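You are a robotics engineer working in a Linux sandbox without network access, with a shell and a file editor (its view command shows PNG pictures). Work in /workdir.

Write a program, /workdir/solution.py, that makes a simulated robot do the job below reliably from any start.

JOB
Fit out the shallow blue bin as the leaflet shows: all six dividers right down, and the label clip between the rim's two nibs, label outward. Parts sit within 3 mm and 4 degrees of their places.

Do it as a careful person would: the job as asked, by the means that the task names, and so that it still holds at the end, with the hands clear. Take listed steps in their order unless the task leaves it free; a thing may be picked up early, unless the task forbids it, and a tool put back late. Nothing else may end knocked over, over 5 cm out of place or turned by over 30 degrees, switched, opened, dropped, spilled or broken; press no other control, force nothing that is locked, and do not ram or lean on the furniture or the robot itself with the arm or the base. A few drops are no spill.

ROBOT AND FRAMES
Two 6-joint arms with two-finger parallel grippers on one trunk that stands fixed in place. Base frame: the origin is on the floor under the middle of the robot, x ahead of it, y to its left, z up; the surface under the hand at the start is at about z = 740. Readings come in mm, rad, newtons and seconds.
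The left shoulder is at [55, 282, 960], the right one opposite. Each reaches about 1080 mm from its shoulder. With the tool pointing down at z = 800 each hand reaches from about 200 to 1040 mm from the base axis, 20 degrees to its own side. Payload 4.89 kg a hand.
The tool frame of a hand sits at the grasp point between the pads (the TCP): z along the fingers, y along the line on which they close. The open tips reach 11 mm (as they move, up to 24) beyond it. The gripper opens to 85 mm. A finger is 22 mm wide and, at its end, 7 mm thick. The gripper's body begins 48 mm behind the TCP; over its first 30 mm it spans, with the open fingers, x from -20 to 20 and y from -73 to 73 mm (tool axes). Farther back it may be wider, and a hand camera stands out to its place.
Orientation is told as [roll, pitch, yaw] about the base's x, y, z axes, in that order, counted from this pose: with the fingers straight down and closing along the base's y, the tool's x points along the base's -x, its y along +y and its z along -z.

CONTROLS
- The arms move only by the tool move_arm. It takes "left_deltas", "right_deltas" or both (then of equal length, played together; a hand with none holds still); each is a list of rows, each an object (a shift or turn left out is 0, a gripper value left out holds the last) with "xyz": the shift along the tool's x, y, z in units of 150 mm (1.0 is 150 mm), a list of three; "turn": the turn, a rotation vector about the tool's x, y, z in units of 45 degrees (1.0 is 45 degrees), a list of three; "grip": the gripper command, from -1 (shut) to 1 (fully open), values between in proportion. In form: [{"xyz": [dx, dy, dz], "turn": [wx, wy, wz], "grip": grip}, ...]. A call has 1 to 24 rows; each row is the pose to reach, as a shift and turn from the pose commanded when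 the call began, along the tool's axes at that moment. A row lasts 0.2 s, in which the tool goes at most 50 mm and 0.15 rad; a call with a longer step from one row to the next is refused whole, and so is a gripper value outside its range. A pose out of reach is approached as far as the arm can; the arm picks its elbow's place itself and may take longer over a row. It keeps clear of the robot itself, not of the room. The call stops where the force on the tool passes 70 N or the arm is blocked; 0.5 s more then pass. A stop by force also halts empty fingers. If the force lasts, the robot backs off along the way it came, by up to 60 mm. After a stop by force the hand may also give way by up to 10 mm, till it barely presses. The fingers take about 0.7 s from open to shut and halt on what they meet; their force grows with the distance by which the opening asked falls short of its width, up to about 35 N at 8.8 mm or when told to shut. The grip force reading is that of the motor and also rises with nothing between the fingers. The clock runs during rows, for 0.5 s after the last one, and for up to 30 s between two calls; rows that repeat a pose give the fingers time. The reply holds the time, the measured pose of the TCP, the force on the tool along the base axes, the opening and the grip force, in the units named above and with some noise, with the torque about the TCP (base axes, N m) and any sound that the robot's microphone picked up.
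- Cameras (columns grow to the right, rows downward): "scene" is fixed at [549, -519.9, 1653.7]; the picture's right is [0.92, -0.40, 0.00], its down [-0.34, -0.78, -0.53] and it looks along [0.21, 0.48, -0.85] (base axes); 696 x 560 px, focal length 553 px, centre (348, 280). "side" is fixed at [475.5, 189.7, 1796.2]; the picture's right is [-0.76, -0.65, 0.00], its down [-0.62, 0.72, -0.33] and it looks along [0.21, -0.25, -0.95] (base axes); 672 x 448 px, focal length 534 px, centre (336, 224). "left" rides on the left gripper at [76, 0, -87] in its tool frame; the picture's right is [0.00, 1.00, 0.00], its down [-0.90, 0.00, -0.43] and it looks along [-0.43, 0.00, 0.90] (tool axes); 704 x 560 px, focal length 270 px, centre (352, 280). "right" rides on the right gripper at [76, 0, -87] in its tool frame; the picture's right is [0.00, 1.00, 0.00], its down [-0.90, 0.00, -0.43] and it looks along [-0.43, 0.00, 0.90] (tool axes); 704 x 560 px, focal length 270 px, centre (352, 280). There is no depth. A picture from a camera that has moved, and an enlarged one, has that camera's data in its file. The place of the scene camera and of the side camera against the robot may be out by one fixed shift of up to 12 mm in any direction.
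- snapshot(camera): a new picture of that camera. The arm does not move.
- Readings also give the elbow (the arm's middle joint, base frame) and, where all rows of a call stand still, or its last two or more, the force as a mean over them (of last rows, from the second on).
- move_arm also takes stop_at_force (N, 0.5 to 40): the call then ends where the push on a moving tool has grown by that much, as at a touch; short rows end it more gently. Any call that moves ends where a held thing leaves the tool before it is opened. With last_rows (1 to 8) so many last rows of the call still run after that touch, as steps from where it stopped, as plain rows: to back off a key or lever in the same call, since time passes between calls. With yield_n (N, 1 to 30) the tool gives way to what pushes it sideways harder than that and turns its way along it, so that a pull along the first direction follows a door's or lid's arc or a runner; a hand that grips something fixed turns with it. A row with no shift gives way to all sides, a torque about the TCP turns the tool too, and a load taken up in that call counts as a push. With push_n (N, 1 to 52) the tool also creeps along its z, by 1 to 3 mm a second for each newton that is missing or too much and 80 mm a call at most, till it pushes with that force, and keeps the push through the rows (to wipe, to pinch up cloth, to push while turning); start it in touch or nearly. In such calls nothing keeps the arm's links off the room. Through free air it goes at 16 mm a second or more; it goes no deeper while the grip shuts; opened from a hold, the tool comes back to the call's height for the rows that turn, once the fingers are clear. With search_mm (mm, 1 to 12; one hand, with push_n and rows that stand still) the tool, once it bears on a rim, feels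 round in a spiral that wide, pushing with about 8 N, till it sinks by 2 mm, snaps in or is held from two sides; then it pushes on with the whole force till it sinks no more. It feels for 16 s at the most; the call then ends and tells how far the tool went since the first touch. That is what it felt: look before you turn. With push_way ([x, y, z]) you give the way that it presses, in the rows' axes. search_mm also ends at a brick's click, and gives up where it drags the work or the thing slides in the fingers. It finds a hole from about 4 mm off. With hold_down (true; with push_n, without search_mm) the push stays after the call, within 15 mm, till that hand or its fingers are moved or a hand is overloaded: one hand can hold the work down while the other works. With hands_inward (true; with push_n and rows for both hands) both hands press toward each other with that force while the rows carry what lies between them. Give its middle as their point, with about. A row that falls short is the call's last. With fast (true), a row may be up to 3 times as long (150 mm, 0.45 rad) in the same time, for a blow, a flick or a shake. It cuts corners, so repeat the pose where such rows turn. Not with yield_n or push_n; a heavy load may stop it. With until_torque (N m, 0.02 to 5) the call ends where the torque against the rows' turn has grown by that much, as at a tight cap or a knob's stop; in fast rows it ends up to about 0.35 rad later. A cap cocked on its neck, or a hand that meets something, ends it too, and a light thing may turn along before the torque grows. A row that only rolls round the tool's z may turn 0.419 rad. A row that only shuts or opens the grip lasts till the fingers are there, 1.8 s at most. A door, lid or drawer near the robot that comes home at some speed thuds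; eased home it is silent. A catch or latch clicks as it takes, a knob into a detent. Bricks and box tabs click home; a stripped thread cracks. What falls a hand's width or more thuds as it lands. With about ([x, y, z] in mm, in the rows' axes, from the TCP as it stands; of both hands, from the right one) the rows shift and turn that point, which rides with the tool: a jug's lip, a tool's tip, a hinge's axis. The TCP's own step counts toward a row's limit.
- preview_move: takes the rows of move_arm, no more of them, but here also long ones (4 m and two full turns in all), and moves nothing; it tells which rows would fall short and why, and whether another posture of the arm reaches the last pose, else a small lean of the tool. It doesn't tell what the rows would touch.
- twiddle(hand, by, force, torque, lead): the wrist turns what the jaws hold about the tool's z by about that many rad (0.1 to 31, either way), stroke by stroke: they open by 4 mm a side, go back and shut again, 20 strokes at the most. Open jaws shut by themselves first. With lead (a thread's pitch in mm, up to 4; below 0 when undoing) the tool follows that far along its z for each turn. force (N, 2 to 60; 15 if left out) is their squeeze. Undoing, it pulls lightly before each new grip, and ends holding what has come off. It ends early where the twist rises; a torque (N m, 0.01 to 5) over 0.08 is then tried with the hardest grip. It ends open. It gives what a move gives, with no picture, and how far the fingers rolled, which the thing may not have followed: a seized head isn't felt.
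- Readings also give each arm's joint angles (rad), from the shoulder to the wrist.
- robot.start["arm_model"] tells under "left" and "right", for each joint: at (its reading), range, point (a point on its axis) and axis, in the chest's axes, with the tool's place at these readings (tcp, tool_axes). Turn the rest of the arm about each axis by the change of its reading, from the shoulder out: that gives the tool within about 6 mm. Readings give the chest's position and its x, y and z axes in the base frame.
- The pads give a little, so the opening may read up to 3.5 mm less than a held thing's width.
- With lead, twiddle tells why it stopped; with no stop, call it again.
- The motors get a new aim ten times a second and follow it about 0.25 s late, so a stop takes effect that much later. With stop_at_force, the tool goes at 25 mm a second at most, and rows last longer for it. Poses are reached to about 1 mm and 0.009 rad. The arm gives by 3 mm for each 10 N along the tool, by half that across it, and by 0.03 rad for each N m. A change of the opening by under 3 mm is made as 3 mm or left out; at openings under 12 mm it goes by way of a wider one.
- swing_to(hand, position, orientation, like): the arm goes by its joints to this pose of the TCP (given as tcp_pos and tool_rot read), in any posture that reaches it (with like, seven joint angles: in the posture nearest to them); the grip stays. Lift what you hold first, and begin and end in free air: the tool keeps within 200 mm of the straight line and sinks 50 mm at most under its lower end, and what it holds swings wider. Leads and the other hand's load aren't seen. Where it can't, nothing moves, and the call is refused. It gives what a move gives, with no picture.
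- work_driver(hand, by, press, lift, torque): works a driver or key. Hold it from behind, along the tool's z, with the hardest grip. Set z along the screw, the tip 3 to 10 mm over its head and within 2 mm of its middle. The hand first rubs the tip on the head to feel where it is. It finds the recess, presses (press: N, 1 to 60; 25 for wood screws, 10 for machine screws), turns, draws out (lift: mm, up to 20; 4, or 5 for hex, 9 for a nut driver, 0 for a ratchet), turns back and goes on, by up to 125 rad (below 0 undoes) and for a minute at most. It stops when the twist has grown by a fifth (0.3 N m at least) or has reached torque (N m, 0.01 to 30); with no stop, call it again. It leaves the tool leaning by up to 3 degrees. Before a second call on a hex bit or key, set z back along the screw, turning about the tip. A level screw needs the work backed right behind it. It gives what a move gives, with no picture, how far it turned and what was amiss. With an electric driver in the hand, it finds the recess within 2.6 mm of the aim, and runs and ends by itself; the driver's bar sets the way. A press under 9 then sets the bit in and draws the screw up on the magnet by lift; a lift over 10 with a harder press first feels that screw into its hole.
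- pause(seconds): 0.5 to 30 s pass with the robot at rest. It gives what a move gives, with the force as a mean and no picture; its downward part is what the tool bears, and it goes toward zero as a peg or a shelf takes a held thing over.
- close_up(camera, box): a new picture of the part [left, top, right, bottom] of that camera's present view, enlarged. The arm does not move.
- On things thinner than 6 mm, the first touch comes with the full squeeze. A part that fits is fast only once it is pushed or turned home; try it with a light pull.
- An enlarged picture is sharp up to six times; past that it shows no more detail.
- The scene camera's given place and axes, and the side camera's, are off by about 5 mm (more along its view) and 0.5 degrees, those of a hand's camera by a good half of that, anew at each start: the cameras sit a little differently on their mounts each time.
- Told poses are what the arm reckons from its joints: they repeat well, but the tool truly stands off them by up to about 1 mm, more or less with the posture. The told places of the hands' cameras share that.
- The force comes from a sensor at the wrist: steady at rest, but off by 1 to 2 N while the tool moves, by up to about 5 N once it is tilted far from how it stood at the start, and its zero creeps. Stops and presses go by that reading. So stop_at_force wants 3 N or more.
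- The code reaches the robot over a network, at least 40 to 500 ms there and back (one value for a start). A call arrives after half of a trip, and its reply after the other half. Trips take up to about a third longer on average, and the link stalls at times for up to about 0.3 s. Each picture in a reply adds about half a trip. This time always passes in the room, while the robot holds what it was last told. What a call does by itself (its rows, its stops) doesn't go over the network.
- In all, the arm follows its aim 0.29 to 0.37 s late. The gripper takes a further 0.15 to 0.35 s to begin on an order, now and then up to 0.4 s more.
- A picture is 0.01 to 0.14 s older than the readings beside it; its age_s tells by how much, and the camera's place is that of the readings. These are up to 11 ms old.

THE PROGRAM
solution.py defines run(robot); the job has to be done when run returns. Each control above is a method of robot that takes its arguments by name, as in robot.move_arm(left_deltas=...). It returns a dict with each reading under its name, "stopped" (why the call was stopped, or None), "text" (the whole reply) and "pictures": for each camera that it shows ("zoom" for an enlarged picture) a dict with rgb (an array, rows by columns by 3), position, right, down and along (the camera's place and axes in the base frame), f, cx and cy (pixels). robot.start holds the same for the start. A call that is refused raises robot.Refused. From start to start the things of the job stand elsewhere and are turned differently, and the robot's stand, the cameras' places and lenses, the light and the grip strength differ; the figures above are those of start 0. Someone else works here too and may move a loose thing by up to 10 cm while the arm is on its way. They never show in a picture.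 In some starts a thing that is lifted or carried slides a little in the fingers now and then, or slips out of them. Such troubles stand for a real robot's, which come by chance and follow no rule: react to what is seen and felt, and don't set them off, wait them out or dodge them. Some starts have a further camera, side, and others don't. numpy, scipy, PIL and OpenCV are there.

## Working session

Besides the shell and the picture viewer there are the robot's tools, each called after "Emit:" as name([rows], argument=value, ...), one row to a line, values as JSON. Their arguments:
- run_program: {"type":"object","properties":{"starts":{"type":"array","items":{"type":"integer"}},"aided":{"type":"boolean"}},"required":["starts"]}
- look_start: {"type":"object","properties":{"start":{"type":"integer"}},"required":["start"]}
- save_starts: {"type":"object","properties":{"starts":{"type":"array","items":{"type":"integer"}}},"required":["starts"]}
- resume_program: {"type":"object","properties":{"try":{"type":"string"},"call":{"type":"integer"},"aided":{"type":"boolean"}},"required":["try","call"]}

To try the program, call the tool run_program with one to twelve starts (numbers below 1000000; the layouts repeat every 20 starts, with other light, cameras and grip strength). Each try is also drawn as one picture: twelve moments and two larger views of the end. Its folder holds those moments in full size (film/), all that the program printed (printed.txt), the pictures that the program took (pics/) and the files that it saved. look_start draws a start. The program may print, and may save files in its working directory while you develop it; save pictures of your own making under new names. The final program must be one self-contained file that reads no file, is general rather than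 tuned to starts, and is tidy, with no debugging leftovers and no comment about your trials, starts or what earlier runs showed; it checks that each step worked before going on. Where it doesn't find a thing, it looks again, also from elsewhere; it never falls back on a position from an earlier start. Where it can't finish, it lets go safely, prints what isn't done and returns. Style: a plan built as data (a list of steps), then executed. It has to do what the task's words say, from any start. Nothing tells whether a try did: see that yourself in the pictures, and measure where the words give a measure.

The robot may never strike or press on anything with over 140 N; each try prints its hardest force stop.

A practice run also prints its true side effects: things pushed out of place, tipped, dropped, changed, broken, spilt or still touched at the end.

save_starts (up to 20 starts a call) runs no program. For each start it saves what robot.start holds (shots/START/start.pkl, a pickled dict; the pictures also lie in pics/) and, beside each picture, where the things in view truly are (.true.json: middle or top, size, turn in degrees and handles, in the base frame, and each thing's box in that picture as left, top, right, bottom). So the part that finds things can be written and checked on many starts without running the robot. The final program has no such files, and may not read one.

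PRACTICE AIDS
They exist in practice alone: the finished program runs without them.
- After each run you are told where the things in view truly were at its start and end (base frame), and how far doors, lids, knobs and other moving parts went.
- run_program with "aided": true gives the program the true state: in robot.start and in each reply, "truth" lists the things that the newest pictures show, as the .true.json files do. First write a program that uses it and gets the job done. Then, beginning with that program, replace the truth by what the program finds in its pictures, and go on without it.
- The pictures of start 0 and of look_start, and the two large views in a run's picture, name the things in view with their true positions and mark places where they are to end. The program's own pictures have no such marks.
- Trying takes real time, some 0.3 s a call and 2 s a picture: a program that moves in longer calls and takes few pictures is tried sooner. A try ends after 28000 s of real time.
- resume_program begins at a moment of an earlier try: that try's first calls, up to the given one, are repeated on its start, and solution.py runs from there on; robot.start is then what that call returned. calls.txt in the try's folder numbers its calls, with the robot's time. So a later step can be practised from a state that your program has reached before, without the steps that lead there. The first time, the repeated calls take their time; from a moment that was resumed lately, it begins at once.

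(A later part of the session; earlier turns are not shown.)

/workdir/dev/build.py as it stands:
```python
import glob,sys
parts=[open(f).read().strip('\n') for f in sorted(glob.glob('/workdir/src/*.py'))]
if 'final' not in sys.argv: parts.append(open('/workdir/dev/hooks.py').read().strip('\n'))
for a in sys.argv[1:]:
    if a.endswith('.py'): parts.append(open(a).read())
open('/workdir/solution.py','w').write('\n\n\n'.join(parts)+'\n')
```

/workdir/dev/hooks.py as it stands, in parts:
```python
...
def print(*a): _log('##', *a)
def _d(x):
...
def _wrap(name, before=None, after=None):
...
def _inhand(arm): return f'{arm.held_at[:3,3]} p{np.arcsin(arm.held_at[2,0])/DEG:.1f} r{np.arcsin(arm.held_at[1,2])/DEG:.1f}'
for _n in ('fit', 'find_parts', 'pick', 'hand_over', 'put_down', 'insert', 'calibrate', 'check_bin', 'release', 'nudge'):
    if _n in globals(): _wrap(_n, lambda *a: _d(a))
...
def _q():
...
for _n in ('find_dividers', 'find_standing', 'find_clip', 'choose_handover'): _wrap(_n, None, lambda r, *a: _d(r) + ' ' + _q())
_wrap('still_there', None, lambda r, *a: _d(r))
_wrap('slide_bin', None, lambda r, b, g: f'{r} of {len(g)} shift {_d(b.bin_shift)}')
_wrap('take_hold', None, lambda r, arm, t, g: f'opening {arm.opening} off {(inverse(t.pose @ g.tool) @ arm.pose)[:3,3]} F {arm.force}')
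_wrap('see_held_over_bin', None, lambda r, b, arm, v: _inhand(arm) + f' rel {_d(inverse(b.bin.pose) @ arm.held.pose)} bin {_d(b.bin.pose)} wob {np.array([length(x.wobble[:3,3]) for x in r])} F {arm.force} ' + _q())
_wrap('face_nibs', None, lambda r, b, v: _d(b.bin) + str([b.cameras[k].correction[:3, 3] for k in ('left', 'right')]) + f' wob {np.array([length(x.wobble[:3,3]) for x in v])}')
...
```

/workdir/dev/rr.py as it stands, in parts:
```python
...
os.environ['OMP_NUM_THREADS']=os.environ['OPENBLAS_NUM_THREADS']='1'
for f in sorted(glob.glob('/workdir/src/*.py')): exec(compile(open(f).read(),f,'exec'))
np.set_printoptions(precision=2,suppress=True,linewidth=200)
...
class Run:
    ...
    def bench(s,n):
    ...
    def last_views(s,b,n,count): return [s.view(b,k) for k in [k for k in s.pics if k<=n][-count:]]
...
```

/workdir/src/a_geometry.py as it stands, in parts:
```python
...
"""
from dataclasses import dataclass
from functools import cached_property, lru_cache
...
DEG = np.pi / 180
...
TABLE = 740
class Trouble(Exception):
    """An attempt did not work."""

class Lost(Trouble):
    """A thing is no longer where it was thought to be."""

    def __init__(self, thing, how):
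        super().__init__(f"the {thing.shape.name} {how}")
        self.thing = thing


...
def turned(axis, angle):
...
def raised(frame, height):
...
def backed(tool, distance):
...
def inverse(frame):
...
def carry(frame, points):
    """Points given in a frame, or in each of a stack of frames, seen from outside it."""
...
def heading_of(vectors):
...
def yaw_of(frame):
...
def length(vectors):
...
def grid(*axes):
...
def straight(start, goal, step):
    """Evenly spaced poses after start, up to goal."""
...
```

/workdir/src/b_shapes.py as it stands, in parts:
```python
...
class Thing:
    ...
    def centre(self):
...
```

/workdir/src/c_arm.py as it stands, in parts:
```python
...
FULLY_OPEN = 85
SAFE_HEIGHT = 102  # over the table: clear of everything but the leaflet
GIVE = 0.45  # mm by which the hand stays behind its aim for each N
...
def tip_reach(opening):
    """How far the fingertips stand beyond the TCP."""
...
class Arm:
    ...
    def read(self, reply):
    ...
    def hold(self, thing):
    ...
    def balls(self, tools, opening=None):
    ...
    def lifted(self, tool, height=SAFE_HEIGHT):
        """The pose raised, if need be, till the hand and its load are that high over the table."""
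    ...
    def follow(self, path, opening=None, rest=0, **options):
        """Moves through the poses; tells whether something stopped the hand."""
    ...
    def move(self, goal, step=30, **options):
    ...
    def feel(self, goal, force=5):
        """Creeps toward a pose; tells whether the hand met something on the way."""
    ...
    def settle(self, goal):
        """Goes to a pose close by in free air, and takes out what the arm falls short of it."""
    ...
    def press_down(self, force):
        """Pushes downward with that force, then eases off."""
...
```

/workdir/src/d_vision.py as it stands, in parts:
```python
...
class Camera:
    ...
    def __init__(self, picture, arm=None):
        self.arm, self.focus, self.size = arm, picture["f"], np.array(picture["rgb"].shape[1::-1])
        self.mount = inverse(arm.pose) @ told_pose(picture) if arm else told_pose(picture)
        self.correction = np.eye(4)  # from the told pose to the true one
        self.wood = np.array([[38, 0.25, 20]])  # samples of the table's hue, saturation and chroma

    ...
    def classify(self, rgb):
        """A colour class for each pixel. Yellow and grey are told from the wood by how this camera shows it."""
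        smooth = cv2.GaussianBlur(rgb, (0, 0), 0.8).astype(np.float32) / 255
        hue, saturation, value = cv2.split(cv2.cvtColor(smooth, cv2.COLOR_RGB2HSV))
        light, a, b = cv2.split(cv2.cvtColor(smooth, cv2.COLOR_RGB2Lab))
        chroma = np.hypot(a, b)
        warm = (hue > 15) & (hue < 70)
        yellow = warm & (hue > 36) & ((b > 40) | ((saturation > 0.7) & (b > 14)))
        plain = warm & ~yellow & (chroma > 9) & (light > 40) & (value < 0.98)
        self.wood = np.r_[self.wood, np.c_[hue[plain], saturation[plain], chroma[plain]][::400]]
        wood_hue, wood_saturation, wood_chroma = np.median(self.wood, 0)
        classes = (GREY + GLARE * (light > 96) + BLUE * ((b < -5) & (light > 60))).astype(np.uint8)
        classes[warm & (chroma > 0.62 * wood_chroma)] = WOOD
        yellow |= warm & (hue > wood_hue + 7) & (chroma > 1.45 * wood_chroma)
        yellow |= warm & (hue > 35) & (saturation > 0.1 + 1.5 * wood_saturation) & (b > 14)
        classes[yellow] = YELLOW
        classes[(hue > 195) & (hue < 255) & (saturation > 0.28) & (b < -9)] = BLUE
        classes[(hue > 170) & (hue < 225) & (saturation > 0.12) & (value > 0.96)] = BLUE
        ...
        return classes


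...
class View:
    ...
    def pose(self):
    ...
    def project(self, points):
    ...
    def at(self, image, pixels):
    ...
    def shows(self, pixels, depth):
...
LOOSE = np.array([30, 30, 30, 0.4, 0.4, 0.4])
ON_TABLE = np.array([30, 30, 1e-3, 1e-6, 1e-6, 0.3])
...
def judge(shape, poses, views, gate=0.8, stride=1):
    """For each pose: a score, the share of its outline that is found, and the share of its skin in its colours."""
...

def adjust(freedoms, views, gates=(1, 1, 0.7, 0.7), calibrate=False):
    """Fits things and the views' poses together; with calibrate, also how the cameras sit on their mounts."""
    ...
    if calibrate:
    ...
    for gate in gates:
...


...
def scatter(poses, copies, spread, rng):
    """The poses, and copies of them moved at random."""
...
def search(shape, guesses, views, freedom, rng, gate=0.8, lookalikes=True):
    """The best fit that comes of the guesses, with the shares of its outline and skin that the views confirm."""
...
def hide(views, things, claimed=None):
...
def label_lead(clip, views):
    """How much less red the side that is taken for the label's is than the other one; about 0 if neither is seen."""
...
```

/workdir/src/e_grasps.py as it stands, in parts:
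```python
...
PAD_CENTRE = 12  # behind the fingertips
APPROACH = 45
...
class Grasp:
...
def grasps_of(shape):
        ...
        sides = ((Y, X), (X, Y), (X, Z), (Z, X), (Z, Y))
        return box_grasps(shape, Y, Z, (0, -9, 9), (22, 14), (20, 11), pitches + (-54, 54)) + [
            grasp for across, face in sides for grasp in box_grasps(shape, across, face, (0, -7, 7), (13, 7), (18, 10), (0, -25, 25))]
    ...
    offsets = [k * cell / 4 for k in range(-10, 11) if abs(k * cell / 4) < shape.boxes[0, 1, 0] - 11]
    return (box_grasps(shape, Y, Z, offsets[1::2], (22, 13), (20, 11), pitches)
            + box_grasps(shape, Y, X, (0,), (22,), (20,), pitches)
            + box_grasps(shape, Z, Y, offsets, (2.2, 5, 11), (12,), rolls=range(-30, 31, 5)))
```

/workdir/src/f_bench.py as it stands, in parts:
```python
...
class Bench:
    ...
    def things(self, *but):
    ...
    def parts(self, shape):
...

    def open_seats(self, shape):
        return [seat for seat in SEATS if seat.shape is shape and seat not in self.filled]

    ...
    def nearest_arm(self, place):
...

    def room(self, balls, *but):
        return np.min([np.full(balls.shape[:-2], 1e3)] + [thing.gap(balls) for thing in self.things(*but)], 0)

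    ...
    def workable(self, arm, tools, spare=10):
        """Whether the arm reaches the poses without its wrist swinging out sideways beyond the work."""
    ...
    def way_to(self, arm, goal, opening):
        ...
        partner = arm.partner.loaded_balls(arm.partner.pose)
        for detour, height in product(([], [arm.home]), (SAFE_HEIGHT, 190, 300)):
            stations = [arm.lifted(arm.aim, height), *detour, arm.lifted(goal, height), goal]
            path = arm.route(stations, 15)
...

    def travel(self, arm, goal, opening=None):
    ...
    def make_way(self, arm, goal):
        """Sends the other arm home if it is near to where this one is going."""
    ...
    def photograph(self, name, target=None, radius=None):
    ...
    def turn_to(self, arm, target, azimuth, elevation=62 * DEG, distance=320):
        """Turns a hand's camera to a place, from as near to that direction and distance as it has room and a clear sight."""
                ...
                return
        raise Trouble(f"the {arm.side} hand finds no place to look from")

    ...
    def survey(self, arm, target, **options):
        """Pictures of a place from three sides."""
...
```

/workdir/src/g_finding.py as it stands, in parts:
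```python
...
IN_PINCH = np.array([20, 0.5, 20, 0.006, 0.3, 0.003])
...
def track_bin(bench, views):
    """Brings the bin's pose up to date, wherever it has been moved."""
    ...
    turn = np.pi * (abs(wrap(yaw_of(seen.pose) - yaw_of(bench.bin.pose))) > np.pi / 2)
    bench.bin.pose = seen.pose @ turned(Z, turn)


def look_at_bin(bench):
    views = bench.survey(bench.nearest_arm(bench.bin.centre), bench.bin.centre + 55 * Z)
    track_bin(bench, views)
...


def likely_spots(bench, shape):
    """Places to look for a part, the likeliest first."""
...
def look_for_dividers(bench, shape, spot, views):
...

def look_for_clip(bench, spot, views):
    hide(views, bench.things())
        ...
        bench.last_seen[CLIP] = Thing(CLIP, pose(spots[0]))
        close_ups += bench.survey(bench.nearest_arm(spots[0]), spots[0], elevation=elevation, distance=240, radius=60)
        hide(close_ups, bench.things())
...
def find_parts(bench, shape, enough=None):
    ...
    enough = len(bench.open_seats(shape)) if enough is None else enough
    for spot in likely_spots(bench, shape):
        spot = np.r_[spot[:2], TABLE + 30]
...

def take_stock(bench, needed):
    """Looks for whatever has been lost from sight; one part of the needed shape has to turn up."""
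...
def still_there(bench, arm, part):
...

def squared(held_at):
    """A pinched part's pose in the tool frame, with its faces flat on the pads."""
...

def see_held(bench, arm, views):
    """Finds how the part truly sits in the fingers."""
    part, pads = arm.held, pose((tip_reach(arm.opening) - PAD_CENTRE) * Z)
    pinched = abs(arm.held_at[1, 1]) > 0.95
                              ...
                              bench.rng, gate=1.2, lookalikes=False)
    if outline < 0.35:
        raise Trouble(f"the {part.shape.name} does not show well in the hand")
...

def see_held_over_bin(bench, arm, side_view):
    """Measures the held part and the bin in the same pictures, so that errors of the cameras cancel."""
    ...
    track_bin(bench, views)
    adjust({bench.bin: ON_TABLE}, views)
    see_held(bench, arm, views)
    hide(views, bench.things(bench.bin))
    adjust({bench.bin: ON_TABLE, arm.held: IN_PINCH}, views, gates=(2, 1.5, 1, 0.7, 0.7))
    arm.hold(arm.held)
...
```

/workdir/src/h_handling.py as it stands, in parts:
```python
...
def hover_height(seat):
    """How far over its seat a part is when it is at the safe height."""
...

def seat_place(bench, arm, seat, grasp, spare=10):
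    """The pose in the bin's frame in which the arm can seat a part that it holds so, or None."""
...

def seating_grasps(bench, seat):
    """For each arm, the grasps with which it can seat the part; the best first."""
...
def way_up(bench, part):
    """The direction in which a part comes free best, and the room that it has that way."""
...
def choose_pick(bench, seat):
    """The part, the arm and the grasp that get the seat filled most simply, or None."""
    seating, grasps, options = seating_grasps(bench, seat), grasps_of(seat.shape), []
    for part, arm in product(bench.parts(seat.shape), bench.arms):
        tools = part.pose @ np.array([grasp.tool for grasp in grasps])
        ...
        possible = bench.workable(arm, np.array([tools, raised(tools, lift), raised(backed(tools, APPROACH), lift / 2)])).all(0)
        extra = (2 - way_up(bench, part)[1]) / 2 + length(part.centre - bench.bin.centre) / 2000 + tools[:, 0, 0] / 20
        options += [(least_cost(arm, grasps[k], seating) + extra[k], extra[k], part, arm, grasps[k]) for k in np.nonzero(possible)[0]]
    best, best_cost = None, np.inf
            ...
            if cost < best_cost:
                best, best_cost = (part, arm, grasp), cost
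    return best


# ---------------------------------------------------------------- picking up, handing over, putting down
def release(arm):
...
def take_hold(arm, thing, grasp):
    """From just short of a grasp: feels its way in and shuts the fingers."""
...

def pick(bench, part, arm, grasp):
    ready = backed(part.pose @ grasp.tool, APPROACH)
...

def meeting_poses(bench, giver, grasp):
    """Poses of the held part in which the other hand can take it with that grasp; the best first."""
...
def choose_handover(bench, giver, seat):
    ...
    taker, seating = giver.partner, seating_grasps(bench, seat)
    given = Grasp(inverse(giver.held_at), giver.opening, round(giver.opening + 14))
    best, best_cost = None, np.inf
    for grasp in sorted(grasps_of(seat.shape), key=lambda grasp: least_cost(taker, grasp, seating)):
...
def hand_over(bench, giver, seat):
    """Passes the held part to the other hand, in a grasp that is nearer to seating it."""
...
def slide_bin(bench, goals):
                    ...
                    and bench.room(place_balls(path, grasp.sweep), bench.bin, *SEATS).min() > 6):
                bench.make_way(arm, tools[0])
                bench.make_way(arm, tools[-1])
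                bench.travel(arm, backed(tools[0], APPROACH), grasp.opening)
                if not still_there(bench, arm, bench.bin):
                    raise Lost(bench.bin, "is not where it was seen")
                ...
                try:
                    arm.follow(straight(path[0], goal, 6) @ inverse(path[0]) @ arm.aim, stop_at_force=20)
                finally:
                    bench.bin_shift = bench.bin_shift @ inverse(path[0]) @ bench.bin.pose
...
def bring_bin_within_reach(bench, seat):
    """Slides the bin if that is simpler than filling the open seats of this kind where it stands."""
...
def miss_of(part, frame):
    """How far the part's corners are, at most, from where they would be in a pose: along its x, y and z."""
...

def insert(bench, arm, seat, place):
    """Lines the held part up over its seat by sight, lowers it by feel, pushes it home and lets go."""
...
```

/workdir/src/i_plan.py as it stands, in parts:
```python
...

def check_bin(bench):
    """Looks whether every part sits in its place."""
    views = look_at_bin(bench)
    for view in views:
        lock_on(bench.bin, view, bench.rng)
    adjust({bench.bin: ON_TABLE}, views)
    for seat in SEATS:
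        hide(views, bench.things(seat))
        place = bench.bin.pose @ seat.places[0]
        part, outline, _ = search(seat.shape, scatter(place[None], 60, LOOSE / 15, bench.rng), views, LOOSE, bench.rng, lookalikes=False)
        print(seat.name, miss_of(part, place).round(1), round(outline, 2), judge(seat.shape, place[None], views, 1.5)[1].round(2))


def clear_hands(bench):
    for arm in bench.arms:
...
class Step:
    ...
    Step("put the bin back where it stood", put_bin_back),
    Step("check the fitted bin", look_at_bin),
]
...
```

```bash
cd /workdir && python - <<'E'
def edit(p,*pairs):
    p='/workdir/src/'+p; s=open(p).read()
    for a,b in pairs:
        if isinstance(a,tuple):
            i=s.index(a[0]); j=s.index(a[1],i) if a[1] else len(s); s=s[:i]+b+s[j:]
        else:
            assert a in s,a; s=s.replace(a,b)
    open(p,'w').write(s)
open('/workdir/dev/ed.py','w').write('''def edit(p,*pairs):
    p='/workdir/src/'+p; s=open(p).read()
    for a,b in pairs:
        if isinstance(a,tuple):
            i=s.index(a[0]); j=s.index(a[1],i) if a[1] else len(s); s=s[:i]+b+s[j:]
        else:
            assert a in s,a; s=s.replace(a,b)
    open(p,'w').write(s)
''')
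edit('e_grasps.py',("(0, -9, 9), (22, 14), (20, 11)","(0, -9, 9), (28, 21, 14), (20, 11)"),
 ("offsets[1::2], (22, 13), (20, 11), pitches)","offsets[1::2], (32, 22, 13), (20, 11), pitches)"),
 ("(0,), (22,), (20,), pitches)","(0,), (32, 18), (20,), pitches)"))
edit('d_vision.py',("        self.wood = np.array","        self.glare = 0  # the share of its latest pictures that was over-exposed\n        self.wood = np.array"),
 ("        classes[warm & (chroma > 0.62","        self.glare += (np.mean(light > 96) - self.glare) / 4\n        classes[warm & (chroma > 0.62"))
edit('f_bench.py',("(SAFE_HEIGHT, 190, 300)):","(LOW_HEIGHT, SAFE_HEIGHT, 190, 300)[not arm.held:]):"),
 ("            stations = [arm.lifted(arm.aim, height), *detour, arm.lifted(goal, height), goal]","            stations = [arm.lifted(arm.aim, height), *detour, arm.lifted(goal, max(height, SAFE_HEIGHT)), goal]"),
 ('''    def room(self''','''    def watchers(self, place):
        """The arms, the one that sees a place best first."""
        return sorted(self.arms, key=lambda arm: length(place - arm.base) + 1500 * max(0, self.cameras[arm.side].glare - 0.1))

    def room(self'''))
edit('c_arm.py',("SAFE_HEIGHT = 102  #","LOW_HEIGHT = 40  # over the table: clear of the racks\nSAFE_HEIGHT = 102  #"),("102  # over the table: clear","102  # clear"))
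edit('g_finding.py',("bench.survey(bench.nearest_arm(bench.bin.centre), bench","bench.survey(bench.watchers(bench.bin.centre)[0], bench"),
 ("def look_for_clip(bench, spot, views):","def look_for_clip(bench, arm, spot, views):"),
 ("bench.survey(bench.nearest_arm(spots[0]), spots[0]","bench.survey(arm, spots[0]"),
 (("    for spot in likely_spots(bench, shape):","def take_stock"),'''    tries = ((np.r_[spot[:2], TABLE + 30], arm) for rank, spot in enumerate(likely_spots(bench, shape))
             for arm in bench.watchers(spot)[:1 + (rank < 2)])
    for spot, arm in tries:
        with suppress(NoViewpoint):
            views = bench.survey(arm, spot)
            if length(spot - bench.bin.centre) < 300:
                track_bin(bench, views)
            if shape is CLIP:
                look_for_clip(bench, arm, spot, views)
            else:
                look_for_dividers(bench, shape, spot, views)
        if len(bench.parts(shape)) >= enough:
            break
    bench.last_seen.pop(shape, None)


'''),
 ("    adjust({bench.bin: ON_TABLE}, views)\n    see_held","    see_held"),
 ("    bench.bin.pose = seen.pose @ turned(Z, turn)\n","    bench.bin.pose = seen.pose @ turned(Z, turn)\n    adjust({bench.bin: ON_TABLE}, views)\n"),
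 ("views, gates=(2, 1.5, 1, 0.7, 0.7))","views)"),
 ("def squared(",'''def shows_in_place(bench, seat, views):
    """Whether the top of a seated part covers the bin's blue where it should."""
    hide(views, bench.things(seat))
    points = carry(bench.bin.pose @ seat.places[0], grid(np.linspace(-0.85, 0.85, 24), [0], [1]) * seat.shape.boxes[0, 1])
    seen = []
    for view in views:
        pixels, depth = view.project(points)
        seen += list(view.at(view.classes, pixels[view.shows(pixels, depth)]))
    return sum(colour != BLUE for colour in seen) > 0.7 * len(seen)


def pads_of(arm):
    return arm.pose @ pose((tip_reach(arm.opening) - PAD_CENTRE) * Z)


def has_pivoted(bench, arm, views):
    """Whether the held part has plainly turned between the pads, as it does when one end is caught."""
    hide(views, bench.things())
    angles = np.arange(-10, 10.1, 0.5) * DEG
    scores = judge(arm.held.shape, pads_of(arm) @ turned(Y, angles) @ inverse(pads_of(arm)) @ arm.held.pose, views, 1.5)[0]
    return scores.max() > scores[np.abs(angles) < 1.7 * DEG].max() + 5


def squared('''),
 (("    part, pads = arm.held, pose((tip_reach","    if outline < 0.35"),'''    part, pads, pinched = arm.held, pads_of(arm), abs(arm.held_at[1, 1]) > 0.95
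    play = np.array([4, 0.3, 3, 0 if pinched else 0.08, 0.06, 0])
    slides = np.concatenate([scatter(pads[None], 300, scale * play, bench.rng) for scale in (1, 3, 6)])
    hide(views, bench.things())
    seen, outline, _ = search(part.shape, slides @ inverse(pads) @ arm.pose @ arm.held_at, views, LOOSE, bench.rng,
                              gate=1.2, lookalikes=False)
'''))
edit('d_vision.py',("gates=(1, 1, 0.7, 0.7)","gates=(2, 1.5, 1, 0.7, 0.7)"))
edit('a_geometry.py',("from dataclasses","from contextlib import suppress\nfrom dataclasses"),
 ('class Lost(Trouble):','''class NoViewpoint(Trouble):
    """A hand cannot get its camera to look at a place."""


class Lost(Trouble):'''))
edit('f_bench.py',('raise Trouble(f"the {arm.side} hand finds no place','raise NoViewpoint(f"the {arm.side} hand finds no place'))
edit('h_handling.py',
 (("def seat_place(","def seating_grasps"),'''def can_seat(bench, arm, seat, place, grasp, spare):
    """Whether the arm, holding a part so, can take it down to that pose in the bin's frame."""
    tools = raised(bench.bin.pose @ place @ grasp.tool, np.array([0, 12, hover_height(seat)]))
    return (grasp.from_top and bench.workable(arm, tools, spare).all()
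            and bench.room(arm.balls(tools, grasp.width + 12), *bench.parts_on_bin()).min() > 1 + spare / 10)


def seat_place(bench, arm, seat, grasp, spare=10):
    """The way round in which the arm can seat a part that it holds so, or None."""
    places = sorted(seat.places, key=lambda place: (bench.bin.pose @ place @ grasp.tool)[0, 0])
    return next((place for place in places if can_seat(bench, arm, seat, place, grasp, spare)), None)


def present_grasp(arm):
    return Grasp(inverse(arm.held_at), arm.opening, round(arm.opening + 14))


'''),
 ("    given = Grasp(inverse(giver.held_at), giver.opening, round(giver.opening + 14))\n","    given = present_grasp(giver)\n"),
 ("    for part, arm in product(bench.parts(seat.shape), bench.arms):","    in_the_way = [part for part in bench.parts_on_bin() if part.shape is seat.shape]\n    for part, arm in product(in_the_way or bench.parts(seat.shape), bench.arms):"),
 ("        extra = (2 - way_up(bench, part)[1]) / 2 + length(part.centre - bench.bin.centre) / 2000 + tools[:, 0, 0] / 20\n",
  "        extra = (1.5 * (2 - way_up(bench, part)[1]) + tools[:, 0, 0] / 20\n                 + (length(part.centre - bench.bin.centre) + length(part.centre - arm.base)) / 2000)\n"),
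 (("def pick(bench","def meeting_poses"),'''def grasp_thing(bench, thing, arm, grasp):
    """Goes to a thing, looks whether it is still there, and grips it."""
    ready = backed(thing.pose @ grasp.tool, APPROACH)
    bench.make_way(arm, ready)
    try:
        bench.travel(arm, ready, grasp.opening)
    except Trouble as trouble:
        raise Lost(thing, f"was not reached: {trouble}") from trouble
    if not still_there(bench, arm, thing):
        raise Lost(thing, "is not where it was seen")
    take_hold(arm, thing, grasp)


'''),
 (("                bench.make_way(arm, tools[0])\n","                try:\n                    arm.follow(straight(path"),'''                bench.make_way(arm, tools[-1])
                grasp_thing(bench, bench.bin, arm, grasp)
'''),
 (("def insert(",None),'''def line_up(bench, arm, seat, place):
    """Brings the held part over its seat by sight, and lowers it by feel till it has entered."""
    part, watcher = arm.held, arm.partner
    high = hover_height(seat)
    at_rim = high - (SAFE_HEIGHT - RIM_HEIGHT)
    low, entered = at_rim + 9, at_rim - 15

    def tool_at(height):
        return raised(bench.bin.pose @ place @ inverse(arm.held_at), height)

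    def middle():
        return (bench.bin.centre + (bench.bin.pose @ place)[:3, 3]) / 2 + 65 * Z

    def look():
        views = [bench.photograph(watcher.side, middle(), 170), bench.photograph(arm.side)]
        track_bin(bench, views)
        return views

    bench.make_way(arm, tool_at(high))
    bench.travel(arm, tool_at(high))
    sides = yaw_of(part.pose) + np.array([-125, -55, 55, 125]) * DEG + bench.rng.uniform(-0.2, 0.2)
    azimuth = sides[np.argmax(np.cos(sides - heading_of(watcher.base - part.centre) + watcher.sign * 0.6))]
    bench.turn_to(watcher, middle(), azimuth, 42 * DEG, 340)
    for height in (high, low, low, low):
        see_held_over_bin(bench, arm, look())
        if not can_seat(bench, arm, seat, place, present_grasp(arm), spare=0):
            raise Trouble(f"the {part.shape.name} cannot be seated as it is held")
        miss = miss_of(part, raised(bench.bin.pose @ place, height)).max()
        if miss > 15:
            bench.travel(arm, tool_at(high))
        arm.settle(tool_at(low))
        if miss < 3:
            break
    stopped = arm.feel(tool_at(entered), force=4)
    caught = has_pivoted(bench, arm, look()) or (stopped and part.shape is not CLIP)
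    if caught or miss_of(part, bench.bin.pose @ place)[:2].max() > 3.5:
        arm.move(raised(arm.aim, tool_at(low)[2, 3] - arm.aim[2, 3]), step=5)
        raise Trouble(f"the {part.shape.name} did not enter its place")


def push_home(bench, arm, seat, place):
    """Pushes the held part down, and lets go if it has gone the whole way."""
    def proud():
        return arm.held.centre[2] - (bench.bin.pose @ place)[2, 3]

    arm.feel(raised(arm.aim, -proud() - 4), force=7)
    arm.press_down(seat.push)
    if proud() > 3.5:
        arm.move(raised(arm.aim, hover_height(seat) - proud()), step=5)
        raise Trouble(f"the {seat.shape.name} did not go right down")
    bench.filled.append(seat)
    release(arm)


def fit(bench, seat):
    """Gets a part into its seat from wherever it is."""
    if not bench.holder:
        take_stock(bench, seat.shape)
        bring_bin_within_reach(bench, seat)
        part, arm, grasp = choose_pick(bench, seat)
        way = way_up(bench, part)[0]
        grasp_thing(bench, part, arm, grasp)
        bench.loose.remove(part)
        for place in seat.places:
            if (miss_of(part, bench.bin.pose @ place) < (3, 3, 12)).all():
                return push_home(bench, arm, seat, place)
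        arm.move(pose(30 * way) @ arm.aim, step=8)
    for _ in range(4):
        arm = bench.holder
        place = seat_place(bench, arm, seat, present_grasp(arm), spare=2)
        if place is not None:
            line_up(bench, arm, seat, place)
            return push_home(bench, arm, seat, place)
        hand_over(bench, arm, seat)
    raise Trouble(f"no hand got a grip with which to seat the {seat.shape.name}")
'''),
 ("gets the seat filled most simply, or None","XX") if 0 else ("get the seat filled most simply, or None.","get the seat filled most simply."),
 ("                best, best_cost = (part, arm, grasp), cost\n    return best","                best, best_cost = (part, arm, grasp), cost\n    if not best:\n        raise Lost((in_the_way or bench.parts(seat.shape))[0], \"lies where no hand can grip it\")\n    return best"))
edit('g_finding.py',(("def see_held_over_bin",None),'''def see_held_over_bin(bench, arm, views):
    """Measures the held part and the bin in the same pictures, so that errors of the cameras cancel."""
    see_held(bench, arm, views)
    hide(views, bench.things(bench.bin))
    adjust({bench.bin: ON_TABLE, arm.held: IN_PINCH}, views)
    if arm.held.shape is CLIP and label_lead(arm.held, views) < -0.5:
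        arm.held.pose = arm.held.pose @ turned(Z, np.pi)
    arm.hold(arm.held)
'''))
edit('f_bench.py',("    def open_seats(",'''    def parts_on_bin(self):
        return [part for part in self.loose
                if (np.abs(carry(inverse(self.bin.pose), part.balls[:, :3])[:, :2]) < (146, 96)).all(1).any()]

    def open_seats('''))
edit('i_plan.py',(("def check_bin","def clear_hands"),'''def check_bin(bench):
    """Fits what an earlier check found missing, then looks whether every part shows in its place."""
    for seat in SEATS:
        if seat not in bench.filled:
            fit(bench, seat)
    views = look_at_bin(bench)
    for seat in SEATS:
        if not shows_in_place(bench, seat, views):
            bench.filled.remove(seat)
            raise Lost(Thing(seat.shape, bench.bin.pose @ seat.places[0]), "does not show in its place")


'''),('Step("check the fitted bin", look_at_bin)','Step("check the fitted bin", check_bin, attempts=5)'))
edit('../dev/hooks.py',("'pick', 'hand_over', 'put_down', 'insert'","'grasp_thing', 'hand_over', 'put_down', 'line_up'"),
 ("for x in r])} F {arm.force} '","for x in v])} '"),("'release', ",""),
 ("_wrap('still_there', None, lambda r, *a: _d(r))","_wrap('release', lambda a: f'{_d(a.held)}')\n_wrap('has_pivoted', None, lambda r, b, a, v: f'{r} rel {_d(inverse(b.bin.pose) @ a.held.pose)} ' + _q())"))
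E
python dev/build.py && cd dev && cat > u9.py <<'E'
from rr import *
for n in sys.argv[1:]:
    R=Run('010_start'+n); k=R.pics[-1]; b=R.bench(k); views=R.last_views(b,k,3); track_bin(b,views)
    a=[int(shows_in_place(b,s,views)) for s in SEATS]
    k=R.pics[len(R.start['pictures'])+2]; b2=R.bench(70); b2.filled=list(SEATS); b2.loose=[]; views=R.last_views(b2,k,3); track_bin(b2,views)
    print(n,a,[int(shows_in_place(b2,s,views)) for s in SEATS])
E
python u9.py 40 41 43 44 46 47 49 50
```

```text
40 [1, 1, 1, 1, 1, 1, 1] [0, 0, 0, 0, 0, 0, 0]
41 [1, 1, 1, 1, 1, 1, 1] [0, 0, 0, 0, 0, 0, 0]
43 [1, 1, 1, 1, 1, 1, 1] [0, 0, 0, 0, 0, 0, 0]
44 [1, 1, 1, 1, 1, 1, 1] [0, 0, 0, 0, 0, 0, 0]
46 [1, 1, 1, 1, 1, 1, 1] [0, 0, 0, 0, 0, 0, 0]
47 [1, 1, 1, 1, 1, 1, 1] [0, 0, 0, 0, 0, 0, 0]
49 [1, 1, 1, 1, 1, 1, 1] [0, 0, 0, 0, 0, 0, 0]
50 [1, 1, 1, 1, 1, 1, 1] [0, 0, 0, 0, 0, 0, 0]
```

```bash
cd /workdir && ls runs | tail -12 && wc -l src/*.py solution.py && python dev/build.py && python -c "import ast;ast.parse(open('solution.py').read());print('ok')" && cat dev/sum.sh
```

```text
009_start49
010_start40
010_start41
010_start42
010_start43
010_start44
010_start45
010_start46
010_start47
010_start49
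010_start50
011_start49
   121 src/a_geometry.py
   166 src/b_shapes.py
   179 src/c_arm.py
   505 src/d_vision.py
    71 src/e_grasps.py
   137 src/f_bench.py
   196 src/g_finding.py
   351 src/h_handling.py
    61 src/i_plan.py
  1881 solution.py
  3668 total
ok
#!/bin/bash
# summary of the latest batch (or of batch $1)
b=${1:-$(ls -d /workdir/runs/*_start* | sed 's/.*runs\///;s/_.*//' | sort | tail -1)}
for d in /workdir/runs/${b}_start*; do echo "== $(basename $d) $(tail -1 $d/log.txt)"; grep -E "##|CRASH|REFUSED|Error" $d/log.txt | grep -v "is fitted out" | cut -c1-${W:-130} | head -${N:-8}; done
```

Emit:
run_program(starts=[51,52,53,54,55,56,57,58,59,62,65])

```text
start 51: the program ran to its end; ended at 780 s after 339 calls; force stops 0; side effects: none; picture: runs/012_start51/film.png
truly, at the start (base frame, mm): shallow kitting bin middle [847.0, 144.0, 778.0], turned 121.0 degrees; long divider middle [796.0, 482.0, 770.0], turned -9.0 degrees; long divider middle [810.0, 392.0, 774.0], turned 0.0 degrees; short divider middle [810.0, -75.0, 774.0], turned 0.0 degrees; short divider middle [810.0, -125.0, 774.0], turned 0.0 degrees; short divider middle [810.0, -175.0, 774.0], turned 0.0 degrees; short divider middle [810.0, -225.0, 774.0], turned 0.0 degrees; label clip middle [877.0, 581.0, 756.0], turned -180.0 degrees
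truly, at the end (base frame, mm): shallow kitting bin middle [847.0, 146.0, 778.0], turned 121.0 degrees; long divider middle [821.0, 130.0, 774.0], turned 121.0 degrees; long divider middle [874.0, 162.0, 774.0], turned -59.0 degrees; short divider middle [892.0, 74.0, 774.0], turned 31.0 degrees; short divider middle [863.0, 122.0, 774.0], turned 31.0 degrees; short divider middle [803.0, 219.0, 774.0], turned 31.0 degrees; short divider middle [833.0, 171.0, 774.0], turned 31.0 degrees; label clip middle [930.0, 195.0, 799.0], turned 122.0 degrees

start 52: the program ran to its end; ended at 461 s after 237 calls; force stops 0; side effects: none; picture: runs/012_start52/film.png
truly, at the start (base frame, mm): shallow kitting bin middle [892.0, 115.0, 778.0], turned -96.0 degrees; long divider middle [860.0, 398.0, 774.0], turned 0.0 degrees; long divider middle [841.0, 294.0, 770.0], turned -1.0 degrees; short divider middle [860.0, -125.0, 774.0], turned 0.0 degrees; short divider middle [860.0, -175.0, 774.0], turned 0.0 degrees; short divider middle [860.0, -225.0, 774.0], turned 0.0 degrees; short divider middle [860.0, -275.0, 774.0], turned 0.0 degrees; label clip middle [812.0, 547.0, 756.0], turned -48.0 degrees
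truly, at the end (base frame, mm): shallow kitting bin middle [862.0, 86.0, 778.0], turned -84.0 degrees; long divider middle [831.0, 83.0, 774.0], turned 96.0 degrees; long divider middle [893.0, 89.0, 774.0], turned 96.0 degrees; short divider middle [854.0, 171.0, 774.0], turned 6.0 degrees; short divider middle [859.0, 114.0, 774.0], turned 6.0 degrees; short divider middle [866.0, 58.0, 774.0], turned 6.0 degrees; short divider middle [871.0, 0.0, 774.0], turned -174.0 degrees; label clip middle [767.0, 75.0, 799.0], turned -84.0 degrees

start 53: the program ran to its end; ended at 484 s after 222 calls; force stops 0; side effects: none; picture: runs/012_start53/film.png
truly, at the start (base frame, mm): shallow kitting bin middle [815.0, 34.0, 778.0], turned 162.0 degrees; long divider middle [926.0, 325.0, 770.0], turned -13.0 degrees; long divider middle [814.0, 212.0, 770.0], turned 4.0 degrees; short divider middle [810.0, -225.0, 774.0], turned 0.0 degrees; short divider middle [810.0, -275.0, 774.0], turned 0.0 degrees; short divider middle [810.0, -325.0, 774.0], turned 0.0 degrees; short divider middle [810.0, -375.0, 774.0], turned 0.0 degrees; label clip middle [805.0, 464.0, 756.0], turned -111.0 degrees
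truly, at the end (base frame, mm): shallow kitting bin middle [816.0, 34.0, 778.0], turned 162.0 degrees; long divider middle [807.0, 4.0, 774.0], turned -18.0 degrees; long divider middle [825.0, 63.0, 774.0], turned -18.0 degrees; short divider middle [897.0, 8.0, 774.0], turned -108.0 degrees; short divider middle [843.0, 24.0, 774.0], turned -108.0 degrees; short divider middle [789.0, 42.0, 774.0], turned 72.0 degrees; short divider middle [735.0, 59.0, 774.0], turned 72.0 degrees; label clip middle [845.0, 125.0, 799.0], turned 163.0 degrees

start 54: the program ran to its end; ended at 439 s after 224 calls; force stops 0; side effects: none; picture: runs/012_start54/film.png
truly, at the start (base frame, mm): shallow kitting bin middle [713.0, -23.0, 778.0], turned 106.0 degrees; long divider middle [766.0, 248.0, 774.0], turned 0.0 degrees; long divider middle [747.0, 170.0, 770.0], turned 1.0 degrees; short divider middle [760.0, -275.0, 774.0], turned 0.0 degrees; short divider middle [760.0, -325.0, 774.0], turned 0.0 degrees; short divider middle [760.0, -375.0, 774.0], turned 0.0 degrees; short divider middle [760.0, -425.0, 774.0], turned 0.0 degrees; label clip middle [672.0, 316.0, 756.0], turned 84.0 degrees
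truly, at the end (base frame, mm): shallow kitting bin middle [714.0, -22.0, 778.0], turned 106.0 degrees; long divider middle [744.0, -13.0, 774.0], turned -74.0 degrees; long divider middle [684.0, -31.0, 774.0], turned -74.0 degrees; short divider middle [737.0, -104.0, 774.0], turned 16.0 degrees; short divider middle [722.0, -49.0, 774.0], turned 16.0 degrees; short divider middle [706.0, 5.0, 774.0], turned 16.0 degrees; short divider middle [691.0, 60.0, 774.0], turned 16.0 degrees; label clip middle [806.0, 4.0, 799.0], turned 106.0 degrees

start 55: the program ran to its end; ended at 496 s after 222 calls; force stops 0; side effects: none; picture: runs/012_start55/film.png
truly, at the start (base frame, mm): shallow kitting bin middle [656.0, 122.0, 778.0], turned 46.0 degrees; long divider middle [631.0, 356.0, 770.0], turned -7.0 degrees; long divider middle [660.0, 392.0, 774.0], turned 0.0 degrees; short divider middle [660.0, -75.0, 774.0], turned 0.0 degrees; short divider middle [660.0, -125.0, 774.0], turned 0.0 degrees; short divider middle [660.0, -175.0, 774.0], turned 0.0 degrees; short divider middle [660.0, -225.0, 774.0], turned 0.0 degrees; label clip middle [558.0, 521.0, 756.0], turned 27.0 degrees; leaflet middle [975.0, 276.0, 873.0], turned -99.0 degrees
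truly, at the end (base frame, mm): shallow kitting bin middle [642.0, 124.0, 778.0], turned 35.0 degrees; long divider middle [625.0, 149.0, 774.0], turned 35.0 degrees; long divider middle [660.0, 98.0, 774.0], turned 35.0 degrees; short divider middle [573.0, 75.0, 774.0], turned -55.0 degrees; short divider middle [619.0, 107.0, 774.0], turned -55.0 degrees; short divider middle [666.0, 140.0, 774.0], turned -55.0 degrees; short divider middle [712.0, 172.0, 774.0], turned -55.0 degrees; label clip middle [697.0, 45.0, 799.0], turned 35.0 degrees

start 56: the program ran to its end; ended at 520 s after 230 calls; force stops 0; side effects: none; picture: runs/012_start56/film.png
truly, at the start (base frame, mm): shallow kitting bin middle [803.0, 130.0, 778.0], turned -78.0 degrees; long divider middle [759.0, 484.0, 770.0], turned 15.0 degrees; long divider middle [879.0, 329.0, 770.0], turned 3.0 degrees; short divider middle [810.0, -75.0, 774.0], turned 0.0 degrees; short divider middle [810.0, -125.0, 774.0], turned 0.0 degrees; short divider middle [810.0, -175.0, 774.0], turned 0.0 degrees; short divider middle [810.0, -225.0, 774.0], turned 0.0 degrees; label clip middle [741.0, 564.0, 756.0], turned 91.0 degrees
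truly, at the end (base frame, mm): shallow kitting bin middle [803.0, 129.0, 778.0], turned -78.0 degrees; long divider middle [834.0, 136.0, 774.0], turned -78.0 degrees; long divider middle [773.0, 123.0, 774.0], turned -78.0 degrees; short divider middle [786.0, 213.0, 774.0], turned 12.0 degrees; short divider middle [798.0, 157.0, 774.0], turned 12.0 degrees; short divider middle [809.0, 102.0, 774.0], turned -168.0 degrees; short divider middle [820.0, 46.0, 774.0], turned 12.0 degrees; label clip middle [710.0, 109.0, 799.0], turned -79.0 degrees

start 57: the program ran to its end; ended at 773 s after 336 calls; force stops 0; side effects: none; picture: runs/012_start57/film.png
truly, at the start (base frame, mm): shallow kitting bin middle [825.0, 32.0, 778.0], turned 80.0 degrees; long divider middle [810.0, 298.0, 774.0], turned 0.0 degrees; long divider middle [810.0, 242.0, 774.0], turned 0.0 degrees; short divider middle [810.0, -225.0, 774.0], turned 0.0 degrees; short divider middle [810.0, -275.0, 774.0], turned 0.0 degrees; short divider middle [810.0, -325.0, 774.0], turned 0.0 degrees; short divider middle [810.0, -375.0, 774.0], turned 0.0 degrees; label clip middle [796.0, 396.0, 756.0], turned -73.0 degrees
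truly, at the end (base frame, mm): shallow kitting bin middle [828.0, 32.0, 778.0], turned 103.0 degrees; long divider middle [798.0, 25.0, 774.0], turned 103.0 degrees; long divider middle [858.0, 39.0, 774.0], turned 103.0 degrees; short divider middle [848.0, -51.0, 774.0], turned 13.0 degrees; short divider middle [834.0, 5.0, 774.0], turned 13.0 degrees; short divider middle [822.0, 60.0, 774.0], turned 13.0 degrees; short divider middle [809.0, 116.0, 774.0], turned 13.0 degrees; label clip middle [922.0, 53.0, 799.0], turned 103.0 degrees

start 58: the program ran to its end; ended at 477 s after 244 calls; force stops 0; side effects: none; picture: runs/012_start58/film.png
truly, at the start (base frame, mm): shallow kitting bin middle [734.0, -77.0, 778.0], turned 89.0 degrees; long divider middle [674.0, 145.0, 770.0], turned -1.0 degrees; long divider middle [710.0, 192.0, 774.0], turned 0.0 degrees; short divider middle [710.0, -275.0, 774.0], turned 0.0 degrees; short divider middle [710.0, -325.0, 774.0], turned 0.0 degrees; short divider middle [710.0, -375.0, 774.0], turned 0.0 degrees; short divider middle [710.0, -425.0, 774.0], turned 0.0 degrees; label clip middle [794.0, 356.0, 756.0], turned 114.0 degrees
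truly, at the end (base frame, mm): shallow kitting bin middle [735.0, -75.0, 778.0], turned 89.0 degrees; long divider middle [766.0, -75.0, 774.0], turned 89.0 degrees; long divider middle [704.0, -74.0, 774.0], turned 89.0 degrees; short divider middle [736.0, 10.0, 774.0], turned -1.0 degrees; short divider middle [733.0, -160.0, 774.0], turned -1.0 degrees; short divider middle [734.0, -103.0, 774.0], turned -1.0 degrees; short divider middle [735.0, -47.0, 774.0], turned -1.0 degrees; label clip middle [831.0, -76.0, 799.0], turned 89.0 degrees

start 59: the program ran to its end; ended at 426 s after 216 calls; force stops 0; side effects: none; picture: runs/012_start59/film.png
truly, at the start (base frame, mm): shallow kitting bin middle [691.0, 118.0, 778.0], turned -138.0 degrees; long divider middle [698.0, 435.0, 770.0], turned -5.0 degrees; long divider middle [660.0, 342.0, 774.0], turned 0.0 degrees; short divider middle [660.0, -125.0, 774.0], turned 0.0 degrees; short divider middle [660.0, -175.0, 774.0], turned 0.0 degrees; short divider middle [660.0, -225.0, 774.0], turned 0.0 degrees; short divider middle [660.0, -275.0, 774.0], turned 0.0 degrees; label clip middle [697.0, 541.0, 756.0], turned -155.0 degrees
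truly, at the end (base frame, mm): shallow kitting bin middle [662.0, 104.0, 778.0], turned -138.0 degrees; long divider middle [683.0, 81.0, 774.0], turned 42.0 degrees; long divider middle [641.0, 127.0, 774.0], turned 42.0 degrees; short divider middle [725.0, 162.0, 774.0], turned -48.0 degrees; short divider middle [683.0, 123.0, 774.0], turned -48.0 degrees; short divider middle [641.0, 85.0, 774.0], turned -48.0 degrees; short divider middle [599.0, 47.0, 774.0], turned -48.0 degrees; label clip middle [597.0, 175.0, 799.0], turned -138.0 degrees

start 62: the program ran to its end; ended at 390 s after 220 calls; force stops 0; side effects: none; picture: runs/012_start62/film.png
truly, at the start (base frame, mm): shallow kitting bin middle [880.0, 67.0, 778.0], turned -45.0 degrees; long divider middle [808.0, 382.0, 770.0], turned 14.0 degrees; long divider middle [837.0, 255.0, 765.0], turned 0.0 degrees; short divider middle [860.0, -175.0, 774.0], turned 0.0 degrees; short divider middle [860.0, -225.0, 774.0], turned 0.0 degrees; short divider middle [860.0, -275.0, 774.0], turned 0.0 degrees; short divider middle [860.0, -325.0, 774.0], turned 0.0 degrees; label clip middle [791.0, 471.0, 756.0], turned 43.0 degrees
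truly, at the end (base frame, mm): shallow kitting bin middle [881.0, 66.0, 778.0], turned -45.0 degrees; long divider middle [859.0, 44.0, 774.0], turned -45.0 degrees; long divider middle [903.0, 88.0, 774.0], turned -45.0 degrees; short divider middle [820.0, 126.0, 774.0], turned 45.0 degrees; short divider middle [860.0, 86.0, 774.0], turned 45.0 degrees; short divider middle [901.0, 46.0, 774.0], turned 45.0 degrees; short divider middle [941.0, 6.0, 774.0], turned 45.0 degrees; label clip middle [814.0, -2.0, 799.0], turned -45.0 degrees

start 65: the program ran to its end; ended at 404 s after 199 calls; force stops 0; side effects: none; picture: runs/012_start65/film.png
truly, at the start (base frame, mm): shallow kitting bin middle [750.0, 25.0, 778.0], turned -81.0 degrees; long divider middle [803.0, 333.0, 770.0], turned 3.0 degrees; long divider middle [810.0, 242.0, 774.0], turned 0.0 degrees; short divider middle [810.0, -225.0, 774.0], turned 0.0 degrees; short divider middle [810.0, -275.0, 774.0], turned 0.0 degrees; short divider middle [810.0, -325.0, 774.0], turned 0.0 degrees; short divider middle [810.0, -375.0, 774.0], turned 0.0 degrees; label clip middle [779.0, 424.0, 756.0], turned -5.0 degrees
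truly, at the end (base frame, mm): shallow kitting bin middle [751.0, 25.0, 778.0], turned -81.0 degrees; long divider middle [782.0, 30.0, 774.0], turned -81.0 degrees; long divider middle [721.0, 20.0, 774.0], turned -81.0 degrees; short divider middle [739.0, 110.0, 774.0], turned 9.0 degrees; short divider middle [747.0, 53.0, 774.0], turned 8.0 degrees; short divider middle [756.0, -3.0, 774.0], turned 9.0 degrees; short divider middle [764.0, -59.0, 774.0], turned 9.0 degrees; label clip middle [656.0, 10.0, 799.0], turned -82.0 degrees
```

```bash
cd /workdir && ls runs/012_start51 && N=14 W=170 dev/sum.sh
```

```text
calls.txt
film
film.png
log.txt
pics
printed.txt
rec.pkl
solution.py
== 012_start51 339 cpu 48 s, 306 MB
 75 ## fit long divider 2: the long divider did not come between the fingers
 89 ## fit long divider 2: the long divider did not come between the fingers
 95 ## fit long divider 2: the long divider lies where no hand can grip it
121 ## fit long divider 2: the long divider slipped out of the fingers
134 ## fit long divider 2: the long divider slipped out of the fingers
147 ## fit long divider 2: the long divider slipped out of the fingers
255 ## fit short divider 3: the short divider slipped out of the fingers
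== 012_start52 237 cpu 29 s, 293 MB
== 012_start53 222 cpu 28 s, 299 MB
179 ## fit label clip: the label clip is not where it was seen
== 012_start54 224 cpu 31 s, 293 MB
== 012_start55 222 cpu 32 s, 303 MB
== 012_start56 230 cpu 32 s, 292 MB
137 ## fit short divider 2: the short divider did not go right down
== 012_start57 336 cpu 42 s, 308 MB
168 ## fit short divider 4: the short divider cannot be seated as it is held
218 ## fit label clip: the label clip slipped out of the fingers
264 ## fit label clip: the label clip fell in the handover
== 012_start58 244 cpu 35 s, 293 MB
121 ## fit short divider 2: the short divider slipped out of the fingers
155 ## fit short divider 3: the short divider slipped out of the fingers
168 ## fit short divider 3: the short divider slipped out of the fingers
== 012_start59 216 cpu 30 s, 295 MB
== 012_start62 220 cpu 28 s, 299 MB
135 ## fit short divider 2: the short divider did not enter its place
== 012_start65 199 cpu 28 s, 293 MB
```

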